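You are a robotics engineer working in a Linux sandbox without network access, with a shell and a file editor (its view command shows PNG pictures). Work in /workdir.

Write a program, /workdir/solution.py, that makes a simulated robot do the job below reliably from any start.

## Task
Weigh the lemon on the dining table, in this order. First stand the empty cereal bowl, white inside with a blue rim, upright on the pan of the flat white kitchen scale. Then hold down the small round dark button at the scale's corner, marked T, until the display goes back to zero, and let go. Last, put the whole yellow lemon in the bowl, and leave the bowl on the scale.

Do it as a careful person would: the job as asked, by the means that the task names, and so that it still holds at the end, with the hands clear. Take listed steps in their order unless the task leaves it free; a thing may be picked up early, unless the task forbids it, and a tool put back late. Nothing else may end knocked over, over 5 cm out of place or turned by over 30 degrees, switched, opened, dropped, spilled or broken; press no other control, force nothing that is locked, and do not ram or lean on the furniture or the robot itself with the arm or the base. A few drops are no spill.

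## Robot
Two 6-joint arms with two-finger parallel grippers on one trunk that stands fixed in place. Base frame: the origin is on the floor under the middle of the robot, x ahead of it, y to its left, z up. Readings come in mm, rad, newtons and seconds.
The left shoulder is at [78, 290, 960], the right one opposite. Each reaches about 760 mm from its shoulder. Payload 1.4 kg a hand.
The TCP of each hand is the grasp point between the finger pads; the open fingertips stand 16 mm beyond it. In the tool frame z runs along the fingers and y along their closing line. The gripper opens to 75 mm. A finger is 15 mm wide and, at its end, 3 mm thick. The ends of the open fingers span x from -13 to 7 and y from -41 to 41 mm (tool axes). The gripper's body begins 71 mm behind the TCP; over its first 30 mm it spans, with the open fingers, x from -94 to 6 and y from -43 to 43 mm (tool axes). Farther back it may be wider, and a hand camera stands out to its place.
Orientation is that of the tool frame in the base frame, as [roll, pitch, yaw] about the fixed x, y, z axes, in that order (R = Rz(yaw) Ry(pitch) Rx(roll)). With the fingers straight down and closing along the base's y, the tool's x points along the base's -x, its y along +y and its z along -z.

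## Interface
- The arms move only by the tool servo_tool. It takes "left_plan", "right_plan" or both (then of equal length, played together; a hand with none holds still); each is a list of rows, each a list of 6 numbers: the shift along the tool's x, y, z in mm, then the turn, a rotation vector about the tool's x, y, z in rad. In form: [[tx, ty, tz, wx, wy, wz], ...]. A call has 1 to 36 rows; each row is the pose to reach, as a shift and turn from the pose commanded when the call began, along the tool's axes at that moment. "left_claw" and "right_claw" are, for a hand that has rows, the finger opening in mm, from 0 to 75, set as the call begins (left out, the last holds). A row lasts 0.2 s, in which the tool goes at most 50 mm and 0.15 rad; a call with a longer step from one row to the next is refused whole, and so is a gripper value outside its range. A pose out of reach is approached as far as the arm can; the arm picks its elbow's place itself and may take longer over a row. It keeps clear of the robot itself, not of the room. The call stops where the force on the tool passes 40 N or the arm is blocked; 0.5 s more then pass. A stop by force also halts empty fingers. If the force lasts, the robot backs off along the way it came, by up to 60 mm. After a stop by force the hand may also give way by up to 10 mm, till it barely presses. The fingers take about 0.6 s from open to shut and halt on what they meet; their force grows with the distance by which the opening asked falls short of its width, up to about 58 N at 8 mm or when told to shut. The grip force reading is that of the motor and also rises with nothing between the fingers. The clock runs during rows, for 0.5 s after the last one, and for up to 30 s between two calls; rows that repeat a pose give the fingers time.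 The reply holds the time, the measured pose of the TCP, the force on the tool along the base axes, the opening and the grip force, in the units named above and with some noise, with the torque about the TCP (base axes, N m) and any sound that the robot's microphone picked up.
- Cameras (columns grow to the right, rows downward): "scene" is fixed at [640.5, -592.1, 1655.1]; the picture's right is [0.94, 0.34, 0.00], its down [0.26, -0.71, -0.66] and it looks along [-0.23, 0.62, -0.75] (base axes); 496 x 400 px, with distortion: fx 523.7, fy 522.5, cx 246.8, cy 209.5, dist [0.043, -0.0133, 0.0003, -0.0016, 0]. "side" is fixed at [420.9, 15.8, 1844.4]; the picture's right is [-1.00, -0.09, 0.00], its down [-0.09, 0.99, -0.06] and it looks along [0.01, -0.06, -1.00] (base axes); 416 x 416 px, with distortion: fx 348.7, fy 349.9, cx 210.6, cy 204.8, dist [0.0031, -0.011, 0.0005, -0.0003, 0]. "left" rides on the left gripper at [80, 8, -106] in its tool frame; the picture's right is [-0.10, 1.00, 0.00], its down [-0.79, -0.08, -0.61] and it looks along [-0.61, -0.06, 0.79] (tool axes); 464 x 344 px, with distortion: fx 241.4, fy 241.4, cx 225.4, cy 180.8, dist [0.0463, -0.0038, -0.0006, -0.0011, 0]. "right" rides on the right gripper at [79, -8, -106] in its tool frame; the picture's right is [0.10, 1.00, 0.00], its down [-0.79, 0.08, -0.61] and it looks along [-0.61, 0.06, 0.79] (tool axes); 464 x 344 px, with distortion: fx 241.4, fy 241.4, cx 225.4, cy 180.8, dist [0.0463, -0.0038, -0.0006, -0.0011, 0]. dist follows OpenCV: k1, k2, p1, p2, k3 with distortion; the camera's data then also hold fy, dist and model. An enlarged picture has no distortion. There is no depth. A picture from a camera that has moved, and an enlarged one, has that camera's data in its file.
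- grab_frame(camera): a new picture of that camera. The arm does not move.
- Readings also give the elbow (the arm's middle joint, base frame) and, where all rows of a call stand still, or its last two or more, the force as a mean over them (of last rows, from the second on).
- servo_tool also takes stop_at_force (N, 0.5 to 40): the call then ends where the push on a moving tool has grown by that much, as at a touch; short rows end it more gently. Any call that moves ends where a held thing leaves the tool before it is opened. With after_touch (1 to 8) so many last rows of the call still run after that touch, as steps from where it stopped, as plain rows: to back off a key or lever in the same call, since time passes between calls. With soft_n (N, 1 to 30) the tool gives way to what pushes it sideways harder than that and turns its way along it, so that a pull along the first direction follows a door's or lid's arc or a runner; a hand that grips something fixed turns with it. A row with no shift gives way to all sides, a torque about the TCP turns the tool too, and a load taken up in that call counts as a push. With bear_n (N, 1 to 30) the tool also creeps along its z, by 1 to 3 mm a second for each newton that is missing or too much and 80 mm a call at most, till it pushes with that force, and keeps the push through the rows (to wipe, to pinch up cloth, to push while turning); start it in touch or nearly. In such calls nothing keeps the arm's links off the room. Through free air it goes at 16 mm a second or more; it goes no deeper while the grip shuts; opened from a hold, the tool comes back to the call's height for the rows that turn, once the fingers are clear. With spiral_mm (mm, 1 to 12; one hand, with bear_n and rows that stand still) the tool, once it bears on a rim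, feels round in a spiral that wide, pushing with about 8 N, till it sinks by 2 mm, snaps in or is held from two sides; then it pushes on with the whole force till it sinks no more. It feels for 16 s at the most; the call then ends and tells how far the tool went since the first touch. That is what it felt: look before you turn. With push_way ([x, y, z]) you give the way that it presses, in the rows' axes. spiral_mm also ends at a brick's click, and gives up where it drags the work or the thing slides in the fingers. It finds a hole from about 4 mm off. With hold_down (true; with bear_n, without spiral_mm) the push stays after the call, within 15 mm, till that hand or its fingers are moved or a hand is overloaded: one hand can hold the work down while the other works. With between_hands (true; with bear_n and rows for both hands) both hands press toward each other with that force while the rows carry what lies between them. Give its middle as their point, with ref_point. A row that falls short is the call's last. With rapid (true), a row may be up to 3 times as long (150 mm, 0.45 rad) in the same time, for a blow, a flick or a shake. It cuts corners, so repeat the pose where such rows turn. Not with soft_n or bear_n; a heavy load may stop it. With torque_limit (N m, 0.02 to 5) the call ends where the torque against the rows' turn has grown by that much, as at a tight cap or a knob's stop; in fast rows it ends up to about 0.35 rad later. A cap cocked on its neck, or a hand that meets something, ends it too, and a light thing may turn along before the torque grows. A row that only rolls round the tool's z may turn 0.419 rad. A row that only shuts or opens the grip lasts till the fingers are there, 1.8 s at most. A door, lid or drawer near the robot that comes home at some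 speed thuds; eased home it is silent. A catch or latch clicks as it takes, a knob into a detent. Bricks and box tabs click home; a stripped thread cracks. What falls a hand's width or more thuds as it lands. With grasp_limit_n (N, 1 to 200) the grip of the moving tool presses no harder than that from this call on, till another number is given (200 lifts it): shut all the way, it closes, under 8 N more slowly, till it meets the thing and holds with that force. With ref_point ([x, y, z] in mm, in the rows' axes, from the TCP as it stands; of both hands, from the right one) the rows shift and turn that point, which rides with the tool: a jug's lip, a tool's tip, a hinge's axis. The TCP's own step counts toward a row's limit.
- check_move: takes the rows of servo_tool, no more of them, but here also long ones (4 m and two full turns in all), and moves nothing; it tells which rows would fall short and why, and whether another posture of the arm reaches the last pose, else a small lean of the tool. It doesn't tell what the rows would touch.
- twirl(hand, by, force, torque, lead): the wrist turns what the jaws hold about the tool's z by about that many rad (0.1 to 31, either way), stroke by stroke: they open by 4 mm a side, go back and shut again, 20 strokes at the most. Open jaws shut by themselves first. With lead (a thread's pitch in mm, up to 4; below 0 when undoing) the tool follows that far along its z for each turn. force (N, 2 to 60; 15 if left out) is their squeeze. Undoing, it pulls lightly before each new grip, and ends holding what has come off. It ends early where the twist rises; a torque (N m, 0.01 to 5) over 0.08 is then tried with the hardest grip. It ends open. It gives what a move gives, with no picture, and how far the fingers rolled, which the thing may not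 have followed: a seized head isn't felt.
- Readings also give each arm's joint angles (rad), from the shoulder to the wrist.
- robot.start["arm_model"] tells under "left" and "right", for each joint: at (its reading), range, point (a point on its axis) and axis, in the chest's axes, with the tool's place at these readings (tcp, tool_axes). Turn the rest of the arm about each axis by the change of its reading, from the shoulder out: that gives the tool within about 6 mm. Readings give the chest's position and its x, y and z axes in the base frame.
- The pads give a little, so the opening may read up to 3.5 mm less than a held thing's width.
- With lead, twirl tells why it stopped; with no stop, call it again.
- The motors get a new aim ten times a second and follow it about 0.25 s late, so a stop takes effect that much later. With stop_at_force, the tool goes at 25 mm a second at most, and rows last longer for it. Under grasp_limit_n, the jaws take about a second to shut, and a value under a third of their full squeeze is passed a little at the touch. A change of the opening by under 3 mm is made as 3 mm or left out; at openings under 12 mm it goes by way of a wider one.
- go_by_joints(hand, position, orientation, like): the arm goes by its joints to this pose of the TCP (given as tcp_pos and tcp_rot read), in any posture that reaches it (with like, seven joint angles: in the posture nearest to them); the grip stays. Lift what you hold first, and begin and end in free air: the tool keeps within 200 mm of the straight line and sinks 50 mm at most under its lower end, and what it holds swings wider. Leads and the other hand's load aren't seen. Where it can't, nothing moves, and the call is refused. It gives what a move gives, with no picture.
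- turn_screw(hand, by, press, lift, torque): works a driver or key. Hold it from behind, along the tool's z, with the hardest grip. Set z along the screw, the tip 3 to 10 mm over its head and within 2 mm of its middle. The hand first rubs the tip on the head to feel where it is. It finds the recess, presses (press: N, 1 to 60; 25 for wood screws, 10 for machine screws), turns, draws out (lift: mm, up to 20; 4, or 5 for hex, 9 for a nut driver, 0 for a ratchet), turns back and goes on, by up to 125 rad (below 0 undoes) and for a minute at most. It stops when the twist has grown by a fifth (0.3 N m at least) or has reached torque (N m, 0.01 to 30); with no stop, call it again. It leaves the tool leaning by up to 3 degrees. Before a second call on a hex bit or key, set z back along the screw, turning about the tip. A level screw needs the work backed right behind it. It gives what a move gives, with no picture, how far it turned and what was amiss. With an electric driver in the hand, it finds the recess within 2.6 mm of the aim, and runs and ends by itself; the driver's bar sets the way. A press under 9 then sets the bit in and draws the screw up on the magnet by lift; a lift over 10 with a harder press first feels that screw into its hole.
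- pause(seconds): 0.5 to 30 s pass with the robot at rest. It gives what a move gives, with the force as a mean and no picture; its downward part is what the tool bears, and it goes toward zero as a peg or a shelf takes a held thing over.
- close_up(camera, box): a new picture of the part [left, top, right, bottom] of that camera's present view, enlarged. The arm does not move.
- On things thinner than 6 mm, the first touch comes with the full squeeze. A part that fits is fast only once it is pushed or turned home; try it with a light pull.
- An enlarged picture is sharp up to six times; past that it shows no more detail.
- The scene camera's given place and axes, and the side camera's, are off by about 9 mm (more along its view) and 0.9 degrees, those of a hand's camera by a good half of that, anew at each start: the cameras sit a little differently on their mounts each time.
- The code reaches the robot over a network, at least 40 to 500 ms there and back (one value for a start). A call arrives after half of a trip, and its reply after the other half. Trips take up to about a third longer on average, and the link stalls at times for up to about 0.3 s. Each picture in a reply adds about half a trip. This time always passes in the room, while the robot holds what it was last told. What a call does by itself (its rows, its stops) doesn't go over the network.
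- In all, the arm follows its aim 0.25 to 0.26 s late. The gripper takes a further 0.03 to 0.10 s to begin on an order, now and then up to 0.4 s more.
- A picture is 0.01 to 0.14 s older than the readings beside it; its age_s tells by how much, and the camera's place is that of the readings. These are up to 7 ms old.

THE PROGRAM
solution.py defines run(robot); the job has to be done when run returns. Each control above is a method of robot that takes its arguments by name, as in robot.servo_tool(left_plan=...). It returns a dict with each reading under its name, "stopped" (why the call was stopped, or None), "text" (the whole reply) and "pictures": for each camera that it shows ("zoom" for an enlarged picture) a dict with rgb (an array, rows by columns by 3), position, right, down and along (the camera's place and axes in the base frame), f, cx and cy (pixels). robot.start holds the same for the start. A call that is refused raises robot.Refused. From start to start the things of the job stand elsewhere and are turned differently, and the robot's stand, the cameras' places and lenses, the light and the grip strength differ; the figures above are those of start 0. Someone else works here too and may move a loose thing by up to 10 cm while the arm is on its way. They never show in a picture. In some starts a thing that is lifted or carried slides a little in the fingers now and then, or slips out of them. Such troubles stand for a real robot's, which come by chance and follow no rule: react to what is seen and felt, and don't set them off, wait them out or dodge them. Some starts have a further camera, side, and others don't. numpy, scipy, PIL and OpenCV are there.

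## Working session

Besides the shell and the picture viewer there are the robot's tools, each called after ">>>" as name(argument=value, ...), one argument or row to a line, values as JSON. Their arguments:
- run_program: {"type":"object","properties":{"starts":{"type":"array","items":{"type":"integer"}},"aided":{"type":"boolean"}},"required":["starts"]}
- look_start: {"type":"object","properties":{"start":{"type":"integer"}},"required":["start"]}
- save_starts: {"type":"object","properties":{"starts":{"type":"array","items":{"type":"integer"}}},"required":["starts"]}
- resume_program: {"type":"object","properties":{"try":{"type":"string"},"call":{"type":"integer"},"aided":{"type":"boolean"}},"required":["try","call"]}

Start 0 reads:
time: 0.0
left_tcp_pos: [300.2, 146.0, 1003.2]
left_tcp_rot: [-3.138, 0.004, 3.14]
left_ft_force: [-0.2, 0.2, -0.4]
left_torque: [-0.01, -0.01, 0.01]
left_finger_gap: 74.9
left_grip_force: 0.1
left_joint angles: [0.496, 0.194, 0.0, 1.52, 1.422, 1.569, 0.494]
left_elbow: [123.1, 266.0, 1219.0]
right_tcp_pos: [266.2, -462.1, 1000.5]
right_tcp_rot: [-3.133, 0.004, 3.138]
right_ft_force: [-0.5, -0.1, -0.6]
right_torque: [-0.01, -0.01, 0.02]
right_finger_gap: 74.9
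right_grip_force: 0.1
right_joint angles: [-0.571, 0.094, 0.0, 1.644, 1.396, 1.576, -0.567]
right_elbow: [98.0, -324.1, 1223.0]
chest position: [-0.0, -0.2, 960.0]
chest axes: [[1.0, -0.0004, 0.0], [0.0004, 1.0, 0.0], [0.0, 0.0, 1.0]]
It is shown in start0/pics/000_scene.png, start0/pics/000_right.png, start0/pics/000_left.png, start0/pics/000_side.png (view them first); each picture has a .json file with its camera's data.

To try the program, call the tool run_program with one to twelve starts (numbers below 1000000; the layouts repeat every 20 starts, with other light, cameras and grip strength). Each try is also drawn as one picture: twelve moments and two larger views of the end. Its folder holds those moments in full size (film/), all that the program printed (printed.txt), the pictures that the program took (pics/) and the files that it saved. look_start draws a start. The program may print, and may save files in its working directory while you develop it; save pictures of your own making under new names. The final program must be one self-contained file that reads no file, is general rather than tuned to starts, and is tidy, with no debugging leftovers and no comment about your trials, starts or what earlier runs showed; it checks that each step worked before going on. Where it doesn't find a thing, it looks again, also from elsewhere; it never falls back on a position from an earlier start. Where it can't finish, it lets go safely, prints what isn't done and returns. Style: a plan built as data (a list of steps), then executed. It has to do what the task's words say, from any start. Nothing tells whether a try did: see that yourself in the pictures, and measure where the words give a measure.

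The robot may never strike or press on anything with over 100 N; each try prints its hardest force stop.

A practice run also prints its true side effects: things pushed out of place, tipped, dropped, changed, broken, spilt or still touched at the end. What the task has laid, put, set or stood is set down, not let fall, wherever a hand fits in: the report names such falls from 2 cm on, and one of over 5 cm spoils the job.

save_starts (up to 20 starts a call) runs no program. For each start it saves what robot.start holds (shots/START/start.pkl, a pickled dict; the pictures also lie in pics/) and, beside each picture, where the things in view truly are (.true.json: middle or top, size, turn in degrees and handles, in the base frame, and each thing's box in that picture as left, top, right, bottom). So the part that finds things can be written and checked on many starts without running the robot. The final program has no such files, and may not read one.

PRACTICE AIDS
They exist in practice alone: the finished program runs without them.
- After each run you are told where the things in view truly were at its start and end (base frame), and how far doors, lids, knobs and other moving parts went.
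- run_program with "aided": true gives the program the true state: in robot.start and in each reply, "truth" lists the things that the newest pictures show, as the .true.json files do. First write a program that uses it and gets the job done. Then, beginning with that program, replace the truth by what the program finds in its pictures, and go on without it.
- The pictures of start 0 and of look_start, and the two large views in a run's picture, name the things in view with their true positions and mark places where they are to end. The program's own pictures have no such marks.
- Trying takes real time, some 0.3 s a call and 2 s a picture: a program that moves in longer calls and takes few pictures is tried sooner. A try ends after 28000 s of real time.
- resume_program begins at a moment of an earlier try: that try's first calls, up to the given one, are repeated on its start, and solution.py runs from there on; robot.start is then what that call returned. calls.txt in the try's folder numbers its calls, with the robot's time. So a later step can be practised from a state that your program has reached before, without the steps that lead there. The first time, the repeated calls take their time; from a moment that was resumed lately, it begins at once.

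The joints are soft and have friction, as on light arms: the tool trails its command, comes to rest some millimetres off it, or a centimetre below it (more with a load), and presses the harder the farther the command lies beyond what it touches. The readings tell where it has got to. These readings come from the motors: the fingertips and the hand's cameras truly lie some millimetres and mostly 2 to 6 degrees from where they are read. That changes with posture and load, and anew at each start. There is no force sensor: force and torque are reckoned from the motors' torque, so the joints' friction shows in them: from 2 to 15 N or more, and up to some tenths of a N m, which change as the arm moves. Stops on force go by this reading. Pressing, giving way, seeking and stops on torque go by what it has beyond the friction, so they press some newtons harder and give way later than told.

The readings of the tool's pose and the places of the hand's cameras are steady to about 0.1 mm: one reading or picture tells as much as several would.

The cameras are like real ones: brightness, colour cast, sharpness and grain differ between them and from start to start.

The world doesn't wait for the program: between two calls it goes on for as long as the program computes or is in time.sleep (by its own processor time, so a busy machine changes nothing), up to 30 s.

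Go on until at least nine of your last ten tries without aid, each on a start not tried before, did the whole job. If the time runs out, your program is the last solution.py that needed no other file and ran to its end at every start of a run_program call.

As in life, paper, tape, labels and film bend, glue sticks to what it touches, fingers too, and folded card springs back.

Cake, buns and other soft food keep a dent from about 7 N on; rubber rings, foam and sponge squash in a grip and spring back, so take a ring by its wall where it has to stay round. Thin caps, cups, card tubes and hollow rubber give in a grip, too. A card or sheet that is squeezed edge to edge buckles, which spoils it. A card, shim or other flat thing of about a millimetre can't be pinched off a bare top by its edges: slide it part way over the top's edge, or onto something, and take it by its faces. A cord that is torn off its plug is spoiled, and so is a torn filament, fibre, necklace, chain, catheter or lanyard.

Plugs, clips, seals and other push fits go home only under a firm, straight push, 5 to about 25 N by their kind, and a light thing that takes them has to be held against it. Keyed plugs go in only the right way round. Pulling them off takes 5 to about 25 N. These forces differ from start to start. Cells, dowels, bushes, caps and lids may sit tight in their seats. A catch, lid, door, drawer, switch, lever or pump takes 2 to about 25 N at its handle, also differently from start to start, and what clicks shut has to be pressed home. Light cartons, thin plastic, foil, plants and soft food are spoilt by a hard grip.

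```bash
cd /workdir; ls -laR . | head -60; cat start0/pics/*.json; nproc; free -g; python3 -c "import sys, cv2, scipy, numpy; print(sys.version, cv2.__version__, scipy.__version__, numpy.__version__)"; pip list 2>/dev/null
```

```text
.:
total 16
drwxr-xr-x  4 agent agent 4096 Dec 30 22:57 .
drwxr-xr-x 22 root  root  4096 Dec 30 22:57 ..
drwxr-xr-x  2 agent agent 4096 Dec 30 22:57 pics
drwxr-xr-x  3 agent agent 4096 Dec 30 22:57 start0

./pics:
total 8
drwxr-xr-x 2 agent agent 4096 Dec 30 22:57 .
drwxr-xr-x 4 agent agent 4096 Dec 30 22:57 ..

./start0:
total 12
drwxr-xr-x 3 agent agent 4096 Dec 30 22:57 .
drwxr-xr-x 4 agent agent 4096 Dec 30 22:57 ..
drwxr-xr-x 2 agent agent 4096 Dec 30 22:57 pics

./start0/pics:
total 984
drwxr-xr-x 2 agent agent   4096 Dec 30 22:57 .
drwxr-xr-x 3 agent agent   4096 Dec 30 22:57 ..
-rw-r--r-- 1 agent agent    277 Jan  1  1970 000_left.json
-rw-r--r-- 1 agent agent 199875 Jan  1  1970 000_left.png
-rw-r--r-- 1 agent agent    278 Jan  1  1970 000_right.json
-rw-r--r-- 1 agent agent 212700 Jan  1  1970 000_right.png
-rw-r--r-- 1 agent agent    274 Jan  1  1970 000_scene.json
-rw-r--r-- 1 agent agent 321046 Jan  1  1970 000_scene.png
-rw-r--r-- 1 agent agent    274 Jan  1  1970 000_side.json
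-rw-r--r-- 1 agent agent 243929 Jan  1  1970 000_side.png
{"position": [219.9, 155.0, 1108.4], "right": [0.0989, 0.9951, -0.0034], "down": [0.7847, -0.0759, 0.6152], "along": [0.612, -0.0636, -0.7883], "f": 241.4, "cx": 225.4, "cy": 180.8, "fy": 241.4, "dist": [0.0463, -0.0038, -0.0006, -0.0011, 0], "model": "radial", "age_s": 0.115}{"position": [186.3, -468.1, 1105.9], "right": [-0.0934, 0.9956, -0.0088], "down": [0.7855, 0.0791, 0.6139], "along": [0.6118, 0.0505, -0.7894], "f": 241.4, "cx": 225.4, "cy": 180.8, "fy": 241.4, "dist": [0.0463, -0.0038, -0.0006, -0.0011, 0], "model": "radial", "age_s": 0.092}{"position": [640.5, -592.1, 1655.1], "right": [0.9398, 0.3417, 0.0], "down": [0.2568, -0.7062, -0.6599], "along": [-0.2255, 0.6201, -0.7514], "f": 523.7, "cx": 246.8, "cy": 209.5, "fy": 522.5, "dist": [0.043, -0.0133, 0.0003, -0.0016, 0], "model": "radial", "age_s": 0.095}{"position": [420.9, 15.8, 1844.4], "right": [-0.9958, -0.0916, 0.0], "down": [-0.0915, 0.9941, -0.0578], "along": [0.0053, -0.0576, -0.9983], "f": 348.7, "cx": 210.6, "cy": 204.8, "fy": 349.9, "dist": [0.0031, -0.011, 0.0005, -0.0003, 0], "model": "radial", "age_s": 0.101}2
               total        used        free      shared  buff/cache   available
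Mem:               3           0           3           0           0           3
Swap:              0           0           0
3.13.15 (main, Aug  5 2026, 12:25:43) [GCC 15.3.0] 4.12.0 1.16.1 2.3.5
```

View /workdir/start0/pics/000_scene.png

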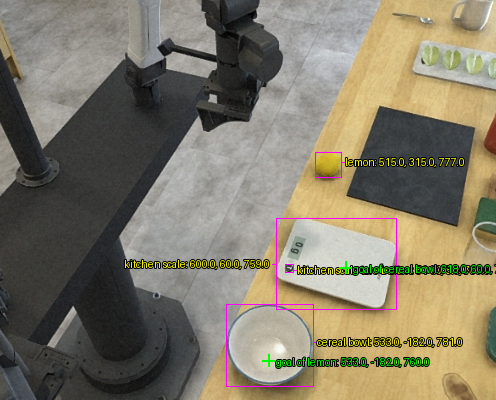

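View /workdir/start0/pics/000_right.png

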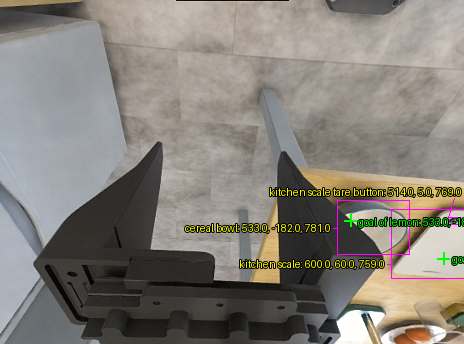

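View /workdir/start0/pics/000_left.png

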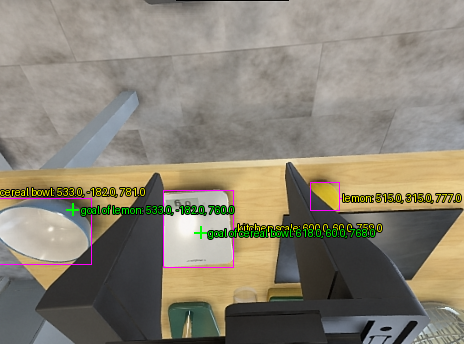

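View /workdir/start0/pics/000_side.png

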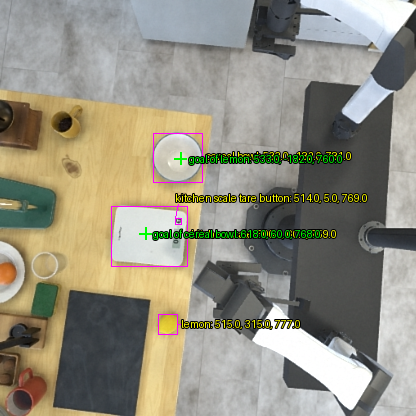

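>>> save_starts(
  starts=[0,1,2,3,4,5,6,7,8,9,10,11,12,13,14,15,16,17,18,19],
)

```text
shots/0: start.pkl, pics/000_scene.true.json, pics/000_right.true.json, pics/000_left.true.json, pics/000_side.true.json
shots/1: start.pkl, pics/000_scene.true.json, pics/000_right.true.json, pics/000_left.true.json, pics/000_side.true.json
shots/2: start.pkl, pics/000_scene.true.json, pics/000_right.true.json, pics/000_left.true.json, pics/000_side.true.json
shots/3: start.pkl, pics/000_scene.true.json, pics/000_right.true.json, pics/000_left.true.json, pics/000_side.true.json
shots/4: start.pkl, pics/000_scene.true.json, pics/000_right.true.json, pics/000_left.true.json, pics/000_side.true.json
shots/5: start.pkl, pics/000_scene.true.json, pics/000_right.true.json, pics/000_left.true.json, pics/000_side.true.json
shots/6: start.pkl, pics/000_scene.true.json, pics/000_right.true.json, pics/000_left.true.json, pics/000_side.true.json
shots/7: start.pkl, pics/000_scene.true.json, pics/000_right.true.json, pics/000_left.true.json, pics/000_side.true.json
shots/8: start.pkl, pics/000_scene.true.json, pics/000_right.true.json, pics/000_left.true.json, pics/000_side.true.json
shots/9: start.pkl, pics/000_scene.true.json, pics/000_right.true.json, pics/000_left.true.json, pics/000_side.true.json
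shots/10: start.pkl, pics/000_scene.true.json, pics/000_right.true.json, pics/000_left.true.json, pics/000_side.true.json
shots/11: start.pkl, pics/000_scene.true.json, pics/000_right.true.json, pics/000_left.true.json, pics/000_side.true.json
shots/12: start.pkl, pics/000_scene.true.json, pics/000_right.true.json, pics/000_left.true.json, pics/000_side.true.json
shots/13: start.pkl, pics/000_scene.true.json, pics/000_right.true.json, pics/000_left.true.json, pics/000_side.true.json
shots/14: start.pkl, pics/000_scene.true.json, pics/000_right.true.json, pics/000_left.true.json, pics/000_side.true.json
shots/15: start.pkl, pics/000_scene.true.json, pics/000_right.true.json, pics/000_left.true.json, pics/000_side.true.json
shots/16: start.pkl, pics/000_scene.true.json, pics/000_right.true.json, pics/000_left.true.json, pics/000_side.true.json
shots/17: start.pkl, pics/000_scene.true.json, pics/000_right.true.json, pics/000_left.true.json, pics/000_side.true.json
shots/18: start.pkl, pics/000_scene.true.json, pics/000_right.true.json, pics/000_left.true.json, pics/000_side.true.json
shots/19: start.pkl, pics/000_scene.true.json, pics/000_right.true.json, pics/000_left.true.json, pics/000_side.true.json
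```

```bash
cd /workdir; ls shots/0 shots/0/pics; cat shots/0/pics/000_scene.true.json; python3 -c "
import pickle
d=pickle.load(open('shots/0/start.pkl','rb'))
for k,v in d.items():
    if k=='pictures':
        for c,p in v.items(): print(c,{a:(b if a!='rgb' else b.shape) for a,b in p.items()})
    else: print(k,':',v)
"
```

```text
shots/0:
pics
start.pkl

shots/0/pics:
000_left.json
000_left.png
000_left.true.json
000_right.json
000_right.png
000_right.true.json
000_scene.json
000_scene.png
000_scene.true.json
000_side.json
000_side.png
000_side.true.json
{"time_s": 0.0, "things": [{"name": "cereal bowl", "centre": [533.0, -182.0, 781.0], "size": [150.0, 150.0, 61.0], "yaw": 87.0, "tilt": 0, "foot_top_z": [750.0, 811.0], "box": [226, 304, 313, 386]}, {"name": "kitchen scale pan", "top": [618.0, 60.0, 768.0], "size": [146.0, 140.0], "yaw": -90.0}, {"name": "kitchen scale tare button", "centre": [514.0, 5.0, 769.0], "handles": [[514.0, 5.0, 771.0]], "moves": "slides", "axis": [0.0, 0.0, -1.0], "now": -0.0, "shut_open": [0.0, 2.0], "box": [285, 264, 293, 272]}, {"name": "lemon", "centre": [515.0, 315.0, 777.0], "corners": [[501.0, 289.0, 777.0], [537.0, 302.0, 772.0], [539.0, 333.0, 791.0], [490.0, 326.0, 774.0]], "top_z": 804.0, "box": [315, 152, 341, 177]}, {"name": "kitchen scale", "centre": [600.0, 60.0, 759.0], "size": [170.0, 220.0, 18.0], "yaw": -90.0, "tilt": 0, "foot_top_z": [750.0, 768.0], "box": [276, 218, 396, 309]}]}stopped : None
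text : time: 0.0
left_tcp_pos: [300.2, 146.0, 1003.2]
left_tcp_rot: [-3.138, 0.004, 3.14]
left_ft_force: [-0.2, 0.2, -0.4]
left_torque: [-0.01, -0.01, 0.01]
left_finger_gap: 74.9
left_grip_force: 0.1
left_joint angles: [0.496, 0.194, 0.0, 1.52, 1.422, 1.569, 0.494]
left_elbow: [123.1, 266.0, 1219.0]
right_tcp_pos: [266.2, -462.1, 1000.5]
right_tcp_rot: [-3.133, 0.004, 3.138]
right_ft_force: [-0.5, -0.1, -0.6]
right_torque: [-0.01, -0.01, 0.02]
right_finger_gap: 74.9
right_grip_force: 0.1
right_joint angles: [-0.571, 0.094, 0.0, 1.644, 1.396, 1.576, -0.567]
right_elbow: [98.0, -324.1, 1223.0]
chest position: [-0.0, -0.2, 960.0]
chest axes: [[1.0, -0.0004, 0.0], [0.0004, 1.0, 0.0], [0.0, 0.0, 1.0]]
time : 0.0
left_tcp_pos : [300.2, 146.0, 1003.2]
left_tcp_rot : [-3.138, 0.004, 3.14]
left_ft_force : [-0.2, 0.2, -0.4]
left_torque : [-0.01, -0.01, 0.01]
left_finger_gap : 74.9
left_grip_force : 0.1
left_joint angles : [0.496, 0.194, 0.0, 1.52, 1.422, 1.569, 0.494]
left_elbow : [123.1, 266.0, 1219.0]
right_tcp_pos : [266.2, -462.1, 1000.5]
right_tcp_rot : [-3.133, 0.004, 3.138]
right_ft_force : [-0.5, -0.1, -0.6]
right_torque : [-0.01, -0.01, 0.02]
right_finger_gap : 74.9
right_grip_force : 0.1
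right_joint angles : [-0.571, 0.094, 0.0, 1.644, 1.396, 1.576, -0.567]
right_elbow : [98.0, -324.1, 1223.0]
chest position : [-0.0, -0.2, 960.0]
chest axes : [[1.0, -0.0004, 0.0], [0.0004, 1.0, 0.0], [0.0, 0.0, 1.0]]
scene {'position': array([ 640.5, -592.1, 1655.1]), 'right': array([0.9398, 0.3417, 0.    ]), 'down': array([ 0.2568, -0.7062, -0.6599]), 'along': array([-0.2255,  0.6201, -0.7514]), 'f': 523.7, 'cx': 246.8, 'cy': 209.5, 'fy': 522.5, 'dist': array([ 0.043 , -0.0133,  0.0003, -0.0016,  0.    ]), 'model': 'radial', 'age_s': 0.095, 'rgb': (400, 496, 3)}
right {'position': array([ 186.3, -468.1, 1105.9]), 'right': array([-0.0934,  0.9956, -0.0088]), 'down': array([0.7855, 0.0791, 0.6139]), 'along': array([ 0.6118,  0.0505, -0.7894]), 'f': 241.4, 'cx': 225.4, 'cy': 180.8, 'fy': 241.4, 'dist': array([ 0.0463, -0.0038, -0.0006, -0.0011,  0.    ]), 'model': 'radial', 'age_s': 0.092, 'rgb': (344, 464, 3)}
left {'position': array([ 219.9,  155. , 1108.4]), 'right': array([ 0.0989,  0.9951, -0.0034]), 'down': array([ 0.7847, -0.0759,  0.6152]), 'along': array([ 0.612 , -0.0636, -0.7883]), 'f': 241.4, 'cx': 225.4, 'cy': 180.8, 'fy': 241.4, 'dist': array([ 0.0463, -0.0038, -0.0006, -0.0011,  0.    ]), 'model': 'radial', 'age_s': 0.115, 'rgb': (344, 464, 3)}
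side {'position': array([ 420.9,   15.8, 1844.4]), 'right': array([-0.9958, -0.0916,  0.    ]), 'down': array([-0.0915,  0.9941, -0.0578]), 'along': array([ 0.0053, -0.0576, -0.9983]), 'f': 348.7, 'cx': 210.6, 'cy': 204.8, 'fy': 349.9, 'dist': array([ 0.0031, -0.011 ,  0.0005, -0.0003,  0.    ]), 'model': 'radial', 'age_s': 0.101, 'rgb': (416, 416, 3)}
arm_model : {'left': {'at': [0.49585, 0.19443, 0.0, 1.51948, 1.42332, 1.56957, 0.4948], 'range': [[-2.58309, 3.01942], [-1.53589, 2.05949], [0.0, 0.0], [0.03491, 3.05433], [-1.53589, 1.53589], [0.03491, 3.10669], [-2.05949, 2.05949]], 'point': [[60.0, 300.0, -40.9], [77.6, 290.5, 0.0], [77.6, 290.5, 0.0], [122.5, 266.2, 259.0], [343.3, 146.8, 283.5], [378.3, 127.8, 209.6], [343.7, 146.5, 174.2]], 'axis': [[0.0, 0.0, -1.0], [0.4757, 0.8796, 0.0], [0.0, 0.0, 0.0], [0.4757, 0.8796, 0.0], [0.4757, 0.8796, 0.0], [0.8796, -0.4757, 0.0044], [-0.0033, 0.0032, 1.0]], 'slides': [False, False, False, False, False, False, False], 'tcp': [300.1, 146.2, 43.0], 'tool_axes': [[-1.0, 0.001, -0.0033], [0.0011, 1.0, -0.0032], [0.0033, -0.0032, -1.0]]}, 'right': {'at': [-0.5716, 0.09495, 0.0, 1.64375, 1.39644, 1.57603, -0.56793], 'range': [[-2.58309, 3.01942], [-1.53589, 2.05949], [0.0, 0.0], [0.03491, 3.05433], [-1.53589, 1.53589], [0.03491, 3.10669], [-2.05949, 2.05949]], 'point': [[60.0, -300.0, -40.9], [76.8, -310.8, 0.0], [76.8, -310.8, 0.0], [97.9, -324.3, 262.8], [309.5, -460.4, 281.0], [343.1, -482.1, 207.3], [310.0, -461.0, 171.7]], 'axis': [[0.0, 0.0, 1.0], [0.5409, 0.8411, 0.0], [0.0, 0.0, 0.0], [0.5409, 0.8411, 0.0], [0.5409, 0.8411, 0.0], [-0.8411, 0.5409, -0.0065], [0.0026, -0.0079, -1.0]], 'slides': [False, False, False, False, False, False, False], 'tcp': [266.3, -461.9, 40.6], 'tool_axes': [[-1.0, 0.0035, -0.0026], [0.0036, 1.0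, -0.0079], [0.0026, -0.0079, -1.0]]}}
```

```bash
cd /workdir; mkdir -p dev; cat > dev/mont.py <<'E'
import pickle, sys, numpy as np, cv2, json
def load(s): return pickle.load(open(f'/workdir/shots/{s}/start.pkl','rb'))
def mont(ims, cols, name):
    h=max(i.shape[0] for i in ims); w=max(i.shape[1] for i in ims)
    rows=(len(ims)+cols-1)//cols
    M=np.zeros((rows*h,cols*w,3),np.uint8)
    for k,i in enumerate(ims):
        M[k//cols*h:k//cols*h+i.shape[0],k%cols*w:k%cols*w+i.shape[1]]=i
    cv2.imwrite(name,M[:,:,::-1])
if __name__=='__main__':
    for part,rng in enumerate([range(0,12),range(12,20)]):
        ims=[]
        for s in rng:
            im=load(s)['pictures']['scene']['rgb'].copy()
            cv2.putText(im,str(s),(5,25),0,0.9,(255,0,0),2); ims.append(im)
        mont(ims,4,f'dev/scene{part}.png')
    for s in range(20):
        d=load(s)
        T={}
        for c in d['pictures']:
            for t in json.load(open(f'shots/{s}/pics/000_{c}.true.json'))['things']: T.setdefault(t['name'],t)
        print(s,list(d['pictures']),d['left_tcp_pos'],d['right_tcp_pos'],d['chest position'], d['pictures']['scene']['position'], d['pictures']['scene']['rgb'].shape)
        for n,t in sorted(T.items()): print('    ',n,{k:v for k,v in t.items() if k in('centre','top','size','yaw','foot_top_z','top_z')})
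E
python3 dev/mont.py
```

```text
0 ['scene', 'right', 'left', 'side'] [300.2, 146.0, 1003.2] [266.2, -462.1, 1000.5] [-0.0, -0.2, 960.0] [ 640.5 -592.1 1655.1] (400, 496, 3)
     cereal bowl {'centre': [533.0, -182.0, 781.0], 'size': [150.0, 150.0, 61.0], 'yaw': 87.0, 'foot_top_z': [750.0, 811.0]}
     kitchen scale {'centre': [600.0, 60.0, 759.0], 'size': [170.0, 220.0, 18.0], 'yaw': -90.0, 'foot_top_z': [750.0, 768.0]}
     kitchen scale pan {'top': [618.0, 60.0, 768.0], 'size': [146.0, 140.0], 'yaw': -90.0}
     kitchen scale tare button {'centre': [514.0, 5.0, 769.0]}
     lemon {'centre': [515.0, 315.0, 777.0], 'top_z': 804.0}
1 ['scene', 'right', 'left', 'side'] [265.8, 65.2, 1003.1] [226.1, -497.2, 1024.6] [0.1, 0.0, 960.1] [ 705.2 -759.  1488.8] (400, 496, 3)
     cereal bowl {'centre': [462.0, -287.0, 781.0], 'size': [150.0, 150.0, 61.0], 'yaw': 173.0, 'foot_top_z': [750.0, 811.0]}
     kitchen scale {'centre': [550.0, 10.0, 759.0], 'size': [170.0, 220.0, 18.0], 'yaw': -90.0, 'foot_top_z': [750.0, 768.0]}
     kitchen scale pan {'top': [568.0, 10.0, 768.0], 'size': [146.0, 140.0], 'yaw': -90.0}
     kitchen scale tare button {'centre': [464.0, -45.0, 769.0]}
     lemon {'centre': [440.0, 130.0, 777.0], 'top_z': 804.0}
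2 ['scene', 'right', 'left', 'side'] [307.5, 126.2, 1003.1] [260.6, -467.9, 1000.4] [0.1, 0.1, 959.9] [ 194.2 -606.8 1621.9] (400, 496, 3)
     cereal bowl {'centre': [614.0, -172.0, 781.0], 'size': [150.0, 150.0, 61.0], 'yaw': 74.0, 'foot_top_z': [750.0, 811.0]}
     kitchen scale {'centre': [550.0, 60.0, 759.0], 'size': [170.0, 220.0, 18.0], 'yaw': -90.0, 'foot_top_z': [750.0, 768.0]}
     kitchen scale pan {'top': [568.0, 60.0, 768.0], 'size': [146.0, 140.0], 'yaw': -90.0}
     kitchen scale tare button {'centre': [464.0, 5.0, 769.0]}
     lemon {'centre': [435.0, 233.0, 777.0], 'top_z': 804.0}
3 ['scene', 'right', 'left', 'side'] [256.2, 96.5, 1002.6] [267.2, -454.8, 1000.4] [-0.0, 0.0, 960.0] [ 997.7 -246.1 1627.1] (400, 496, 3)
     cereal bowl {'centre': [536.0, -165.0, 781.0], 'size': [150.0, 150.0, 61.0], 'yaw': -43.0, 'foot_top_z': [750.0, 811.0]}
     kitchen scale {'centre': [600.0, 110.0, 759.0], 'size': [170.0, 220.0, 18.0], 'yaw': -90.0, 'foot_top_z': [750.0, 768.0]}
     kitchen scale pan {'top': [618.0, 110.0, 768.0], 'size': [146.0, 140.0], 'yaw': -90.0}
     kitchen scale tare button {'centre': [514.0, 55.0, 769.0]}
     lemon {'centre': [547.0, 274.0, 777.0], 'top_z': 804.0}
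4 ['scene', 'right', 'left', 'side'] [261.9, 70.6, 1002.4] [241.0, -486.1, 1000.9] [-0.0, 0.1, 960.0] [1010.1 -511.  1420.3] (400, 496, 3)
     cereal bowl {'centre': [558.0, -227.0, 781.0], 'size': [150.0, 150.0, 61.0], 'yaw': -93.0, 'foot_top_z': [750.0, 811.0]}
     kitchen scale {'centre': [550.0, 10.0, 759.0], 'size': [170.0, 220.0, 18.0], 'yaw': -90.0, 'foot_top_z': [750.0, 768.0]}
     kitchen scale pan {'top': [568.0, 10.0, 768.0], 'size': [146.0, 140.0], 'yaw': -90.0}
     kitchen scale tare button {'centre': [464.0, -45.0, 769.0]}
     lemon {'centre': [540.0, 152.0, 777.0], 'top_z': 804.0}
5 ['scene', 'right', 'left', 'side'] [303.2, 142.5, 1002.9] [275.0, -450.7, 1001.0] [0.0, 0.1, 959.9] [1189.7 -292.  1388.9] (400, 496, 3)
     cereal bowl {'centre': [591.0, -145.0, 781.0], 'size': [150.0, 150.0, 61.0], 'yaw': -64.0, 'foot_top_z': [750.0, 811.0]}
     kitchen scale {'centre': [600.0, 110.0, 759.0], 'size': [170.0, 220.0, 18.0], 'yaw': -90.0, 'foot_top_z': [750.0, 768.0]}
     kitchen scale pan {'top': [618.0, 110.0, 768.0], 'size': [146.0, 140.0], 'yaw': -90.0}
     kitchen scale tare button {'centre': [514.0, 55.0, 769.0]}
     lemon {'centre': [484.0, 315.0, 777.0], 'top_z': 804.0}
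6 ['scene', 'right', 'left', 'side'] [264.7, 72.6, 1003.0] [329.0, -217.0, 1002.8] [-0.1, 0.1, 960.0] [1019.3  115.5 1467.5] (400, 496, 3)
     cereal bowl {'centre': [559.0, -202.0, 781.0], 'size': [150.0, 150.0, 61.0], 'yaw': 115.0, 'foot_top_z': [750.0, 811.0]}
     kitchen scale {'centre': [600.0, 10.0, 759.0], 'size': [170.0, 220.0, 18.0], 'yaw': -90.0, 'foot_top_z': [750.0, 768.0]}
     kitchen scale pan {'top': [618.0, 10.0, 768.0], 'size': [146.0, 140.0], 'yaw': -90.0}
     kitchen scale tare button {'centre': [514.0, -45.0, 769.0]}
     lemon {'centre': [489.0, 138.0, 777.0], 'top_z': 804.0}
7 ['scene', 'right', 'left', 'side'] [261.2, 84.3, 1027.6] [228.0, -497.1, 1001.4] [-0.1, -0.1, 960.2] [ 979.5  341.5 1438.4] (400, 496, 3)
     cereal bowl {'centre': [580.0, -311.0, 781.0], 'size': [150.0, 150.0, 61.0], 'yaw': -79.0, 'foot_top_z': [750.0, 811.0]}
     kitchen scale {'centre': [500.0, 10.0, 759.0], 'size': [170.0, 220.0, 18.0], 'yaw': -90.0, 'foot_top_z': [750.0, 768.0]}
     kitchen scale pan {'top': [518.0, 10.0, 768.0], 'size': [146.0, 140.0], 'yaw': -90.0}
     kitchen scale tare button {'centre': [414.0, -45.0, 769.0]}
     lemon {'centre': [382.0, 177.0, 777.0], 'top_z': 804.0}
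8 ['scene', 'right', 'left', 'side'] [301.3, 145.3, 1003.1] [265.8, -456.4, 1000.7] [0.2, 0.1, 960.0] [1034.6 -418.8 1619.8] (400, 496, 3)
     cereal bowl {'centre': [670.0, -156.0, 781.0], 'size': [150.0, 150.0, 61.0], 'yaw': 160.0, 'foot_top_z': [750.0, 811.0]}
     kitchen scale {'centre': [600.0, 60.0, 759.0], 'size': [170.0, 220.0, 18.0], 'yaw': -90.0, 'foot_top_z': [750.0, 768.0]}
     kitchen scale pan {'top': [618.0, 60.0, 768.0], 'size': [146.0, 140.0], 'yaw': -90.0}
     kitchen scale tare button {'centre': [514.0, 5.0, 769.0]}
     lemon {'centre': [514.0, 337.0, 777.0], 'top_z': 804.0}
9 ['scene', 'right', 'left', 'side'] [309.9, 124.4, 1003.2] [260.5, -466.5, 1000.4] [0.0, -0.2, 960.3] [ 839.1 -728.6 1903.1] (400, 496, 3)
     cereal bowl {'centre': [524.0, -225.0, 781.0], 'size': [150.0, 150.0, 61.0], 'yaw': 83.0, 'foot_top_z': [750.0, 811.0]}
     kitchen scale {'centre': [500.0, 110.0, 759.0], 'size': [170.0, 220.0, 18.0], 'yaw': -90.0, 'foot_top_z': [750.0, 768.0]}
     kitchen scale pan {'top': [518.0, 110.0, 768.0], 'size': [146.0, 140.0], 'yaw': -90.0}
     kitchen scale tare button {'centre': [414.0, 55.0, 769.0]}
     lemon {'centre': [535.0, 264.0, 777.0], 'top_z': 804.0}
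10 ['scene', 'right', 'left', 'side'] [288.3, 166.3, 1002.7] [302.5, -137.9, 1002.4] [-0.0, 0.1, 960.0] [ 970.7  -40.2 1534.5] (400, 496, 3)
     cereal bowl {'centre': [602.0, -147.0, 781.0], 'size': [150.0, 150.0, 61.0], 'yaw': -10.0, 'foot_top_z': [750.0, 811.0]}
     kitchen scale {'centre': [550.0, 110.0, 759.0], 'size': [170.0, 220.0, 18.0], 'yaw': -90.0, 'foot_top_z': [750.0, 768.0]}
     kitchen scale pan {'top': [568.0, 110.0, 768.0], 'size': [146.0, 140.0], 'yaw': -90.0}
     kitchen scale tare button {'centre': [464.0, 55.0, 769.0]}
     lemon {'centre': [462.0, 277.0, 777.0], 'top_z': 804.0}
11 ['scene', 'right', 'left', 'side'] [256.3, 97.1, 1002.4] [296.9, -152.2, 1003.1] [0.1, -0.0, 960.1] [1056.7 -244.3 1403.6] (400, 496, 3)
     cereal bowl {'centre': [647.0, -144.0, 781.0], 'size': [150.0, 150.0, 61.0], 'yaw': -153.0, 'foot_top_z': [750.0, 811.0]}
     kitchen scale {'centre': [600.0, 60.0, 759.0], 'size': [170.0, 220.0, 18.0], 'yaw': -90.0, 'foot_top_z': [750.0, 768.0]}
     kitchen scale pan {'top': [618.0, 60.0, 768.0], 'size': [146.0, 140.0], 'yaw': -90.0}
     kitchen scale tare button {'centre': [514.0, 5.0, 769.0]}
     lemon {'centre': [622.0, 189.0, 777.0], 'top_z': 804.0}
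12 ['scene', 'right', 'left', 'side'] [302.2, 139.1, 1003.8] [260.1, -462.1, 1001.0] [0.0, -0.0, 960.0] [ 840.   281.  1643.3] (400, 496, 3)
     cereal bowl {'centre': [549.0, -162.0, 781.0], 'size': [150.0, 150.0, 61.0], 'yaw': 115.0, 'foot_top_z': [750.0, 811.0]}
     kitchen scale {'centre': [600.0, 60.0, 759.0], 'size': [170.0, 220.0, 18.0], 'yaw': -90.0, 'foot_top_z': [750.0, 768.0]}
     kitchen scale pan {'top': [618.0, 60.0, 768.0], 'size': [146.0, 140.0], 'yaw': -90.0}
     kitchen scale tare button {'centre': [514.0, 5.0, 769.0]}
     lemon {'centre': [518.0, 249.0, 777.0], 'top_z': 804.0}
13 ['scene', 'right', 'left', 'side'] [305.5, 132.0, 1003.5] [258.9, -470.4, 999.7] [-0.1, 0.1, 960.0] [1400.4  143.3 1559.2] (400, 496, 3)
     cereal bowl {'centre': [527.0, -169.0, 781.0], 'size': [150.0, 150.0, 61.0], 'yaw': 85.0, 'foot_top_z': [750.0, 811.0]}
     kitchen scale {'centre': [550.0, 60.0, 759.0], 'size': [170.0, 220.0, 18.0], 'yaw': -90.0, 'foot_top_z': [750.0, 768.0]}
     kitchen scale pan {'top': [568.0, 60.0, 768.0], 'size': [146.0, 140.0], 'yaw': -90.0}
     kitchen scale tare button {'centre': [464.0, 5.0, 769.0]}
     lemon {'centre': [447.0, 187.0, 777.0], 'top_z': 804.0}
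14 ['scene', 'right', 'left', 'side'] [308.1, 122.7, 1003.0] [249.9, -478.9, 1001.9] [0.1, 0.1, 960.0] [ 137.5 -482.1 1663.3] (400, 496, 3)
     cereal bowl {'centre': [528.0, -212.0, 781.0], 'size': [150.0, 150.0, 61.0], 'yaw': -106.0, 'foot_top_z': [750.0, 811.0]}
     kitchen scale {'centre': [600.0, 10.0, 759.0], 'size': [170.0, 220.0, 18.0], 'yaw': -90.0, 'foot_top_z': [750.0, 768.0]}
     kitchen scale pan {'top': [618.0, 10.0, 768.0], 'size': [146.0, 140.0], 'yaw': -90.0}
     kitchen scale tare button {'centre': [514.0, -45.0, 769.0]}
     lemon {'centre': [505.0, 223.0, 777.0], 'top_z': 804.0}
15 ['scene', 'right', 'left', 'side'] [303.9, 135.4, 1003.4] [252.8, -476.8, 1000.7] [0.0, -0.0, 960.0] [1098.5 -222.5 1528.7] (400, 496, 3)
     cereal bowl {'centre': [472.0, -274.0, 781.0], 'size': [150.0, 150.0, 61.0], 'yaw': 0.0, 'foot_top_z': [750.0, 811.0]}
     kitchen scale {'centre': [550.0, 60.0, 759.0], 'size': [170.0, 220.0, 18.0], 'yaw': -90.0, 'foot_top_z': [750.0, 768.0]}
     kitchen scale pan {'top': [568.0, 60.0, 768.0], 'size': [146.0, 140.0], 'yaw': -90.0}
     kitchen scale tare button {'centre': [464.0, 5.0, 769.0]}
     lemon {'centre': [461.0, 316.0, 777.0], 'top_z': 804.0}
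16 ['scene', 'right', 'left', 'side'] [294.2, 159.1, 1002.2] [303.9, -134.6, 1003.0] [0.0, -0.1, 960.1] [1030.5  -88.7 1438.4] (400, 496, 3)
     cereal bowl {'centre': [633.0, -125.0, 781.0], 'size': [150.0, 150.0, 61.0], 'yaw': -93.0, 'foot_top_z': [750.0, 811.0]}
     kitchen scale {'centre': [550.0, 60.0, 759.0], 'size': [170.0, 220.0, 18.0], 'yaw': -90.0, 'foot_top_z': [750.0, 768.0]}
     kitchen scale pan {'top': [568.0, 60.0, 768.0], 'size': [146.0, 140.0], 'yaw': -90.0}
     kitchen scale tare button {'centre': [464.0, 5.0, 769.0]}
     lemon {'centre': [486.0, 187.0, 777.0], 'top_z': 804.0}
17 ['scene', 'right', 'left', 'side'] [261.2, 81.6, 1002.5] [262.1, -466.7, 1003.9] [0.1, -0.1, 960.1] [1123.8 -100.6 1445.2] (400, 496, 3)
     cereal bowl {'centre': [573.0, -144.0, 781.0], 'size': [150.0, 150.0, 61.0], 'yaw': 68.0, 'foot_top_z': [750.0, 811.0]}
     kitchen scale {'centre': [550.0, 60.0, 759.0], 'size': [170.0, 220.0, 18.0], 'yaw': -90.0, 'foot_top_z': [750.0, 768.0]}
     kitchen scale pan {'top': [568.0, 60.0, 768.0], 'size': [146.0, 140.0], 'yaw': -90.0}
     kitchen scale tare button {'centre': [464.0, 5.0, 769.0]}
     lemon {'centre': [481.0, 218.0, 777.0], 'top_z': 804.0}
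18 ['scene', 'right', 'left', 'side'] [260.8, 73.2, 1004.8] [250.4, -474.5, 1002.3] [-0.0, 0.0, 959.9] [ 211.8 -594.4 1617.8] (400, 496, 3)
     cereal bowl {'centre': [600.0, -202.0, 781.0], 'size': [150.0, 150.0, 61.0], 'yaw': -63.0, 'foot_top_z': [750.0, 811.0]}
     kitchen scale {'centre': [550.0, 10.0, 759.0], 'size': [170.0, 220.0, 18.0], 'yaw': -90.0, 'foot_top_z': [750.0, 768.0]}
     kitchen scale pan {'top': [568.0, 10.0, 768.0], 'size': [146.0, 140.0], 'yaw': -90.0}
     kitchen scale tare button {'centre': [464.0, -45.0, 769.0]}
     lemon {'centre': [461.0, 287.0, 777.0], 'top_z': 804.0}
19 ['scene', 'right', 'left', 'side'] [264.0, 75.5, 1002.8] [247.3, -479.9, 1002.8] [0.0, 0.0, 960.0] [ 807.8  323.  1617.4] (400, 496, 3)
     cereal bowl {'centre': [593.0, -250.0, 781.0], 'size': [150.0, 150.0, 61.0], 'yaw': 115.0, 'foot_top_z': [750.0, 811.0]}
     kitchen scale {'centre': [500.0, 60.0, 759.0], 'size': [170.0, 220.0, 18.0], 'yaw': -90.0, 'foot_top_z': [750.0, 768.0]}
     kitchen scale pan {'top': [518.0, 60.0, 768.0], 'size': [146.0, 140.0], 'yaw': -90.0}
     kitchen scale tare button {'centre': [414.0, 5.0, 769.0]}
     lemon {'centre': [388.0, 193.0, 777.0], 'top_z': 804.0}
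```

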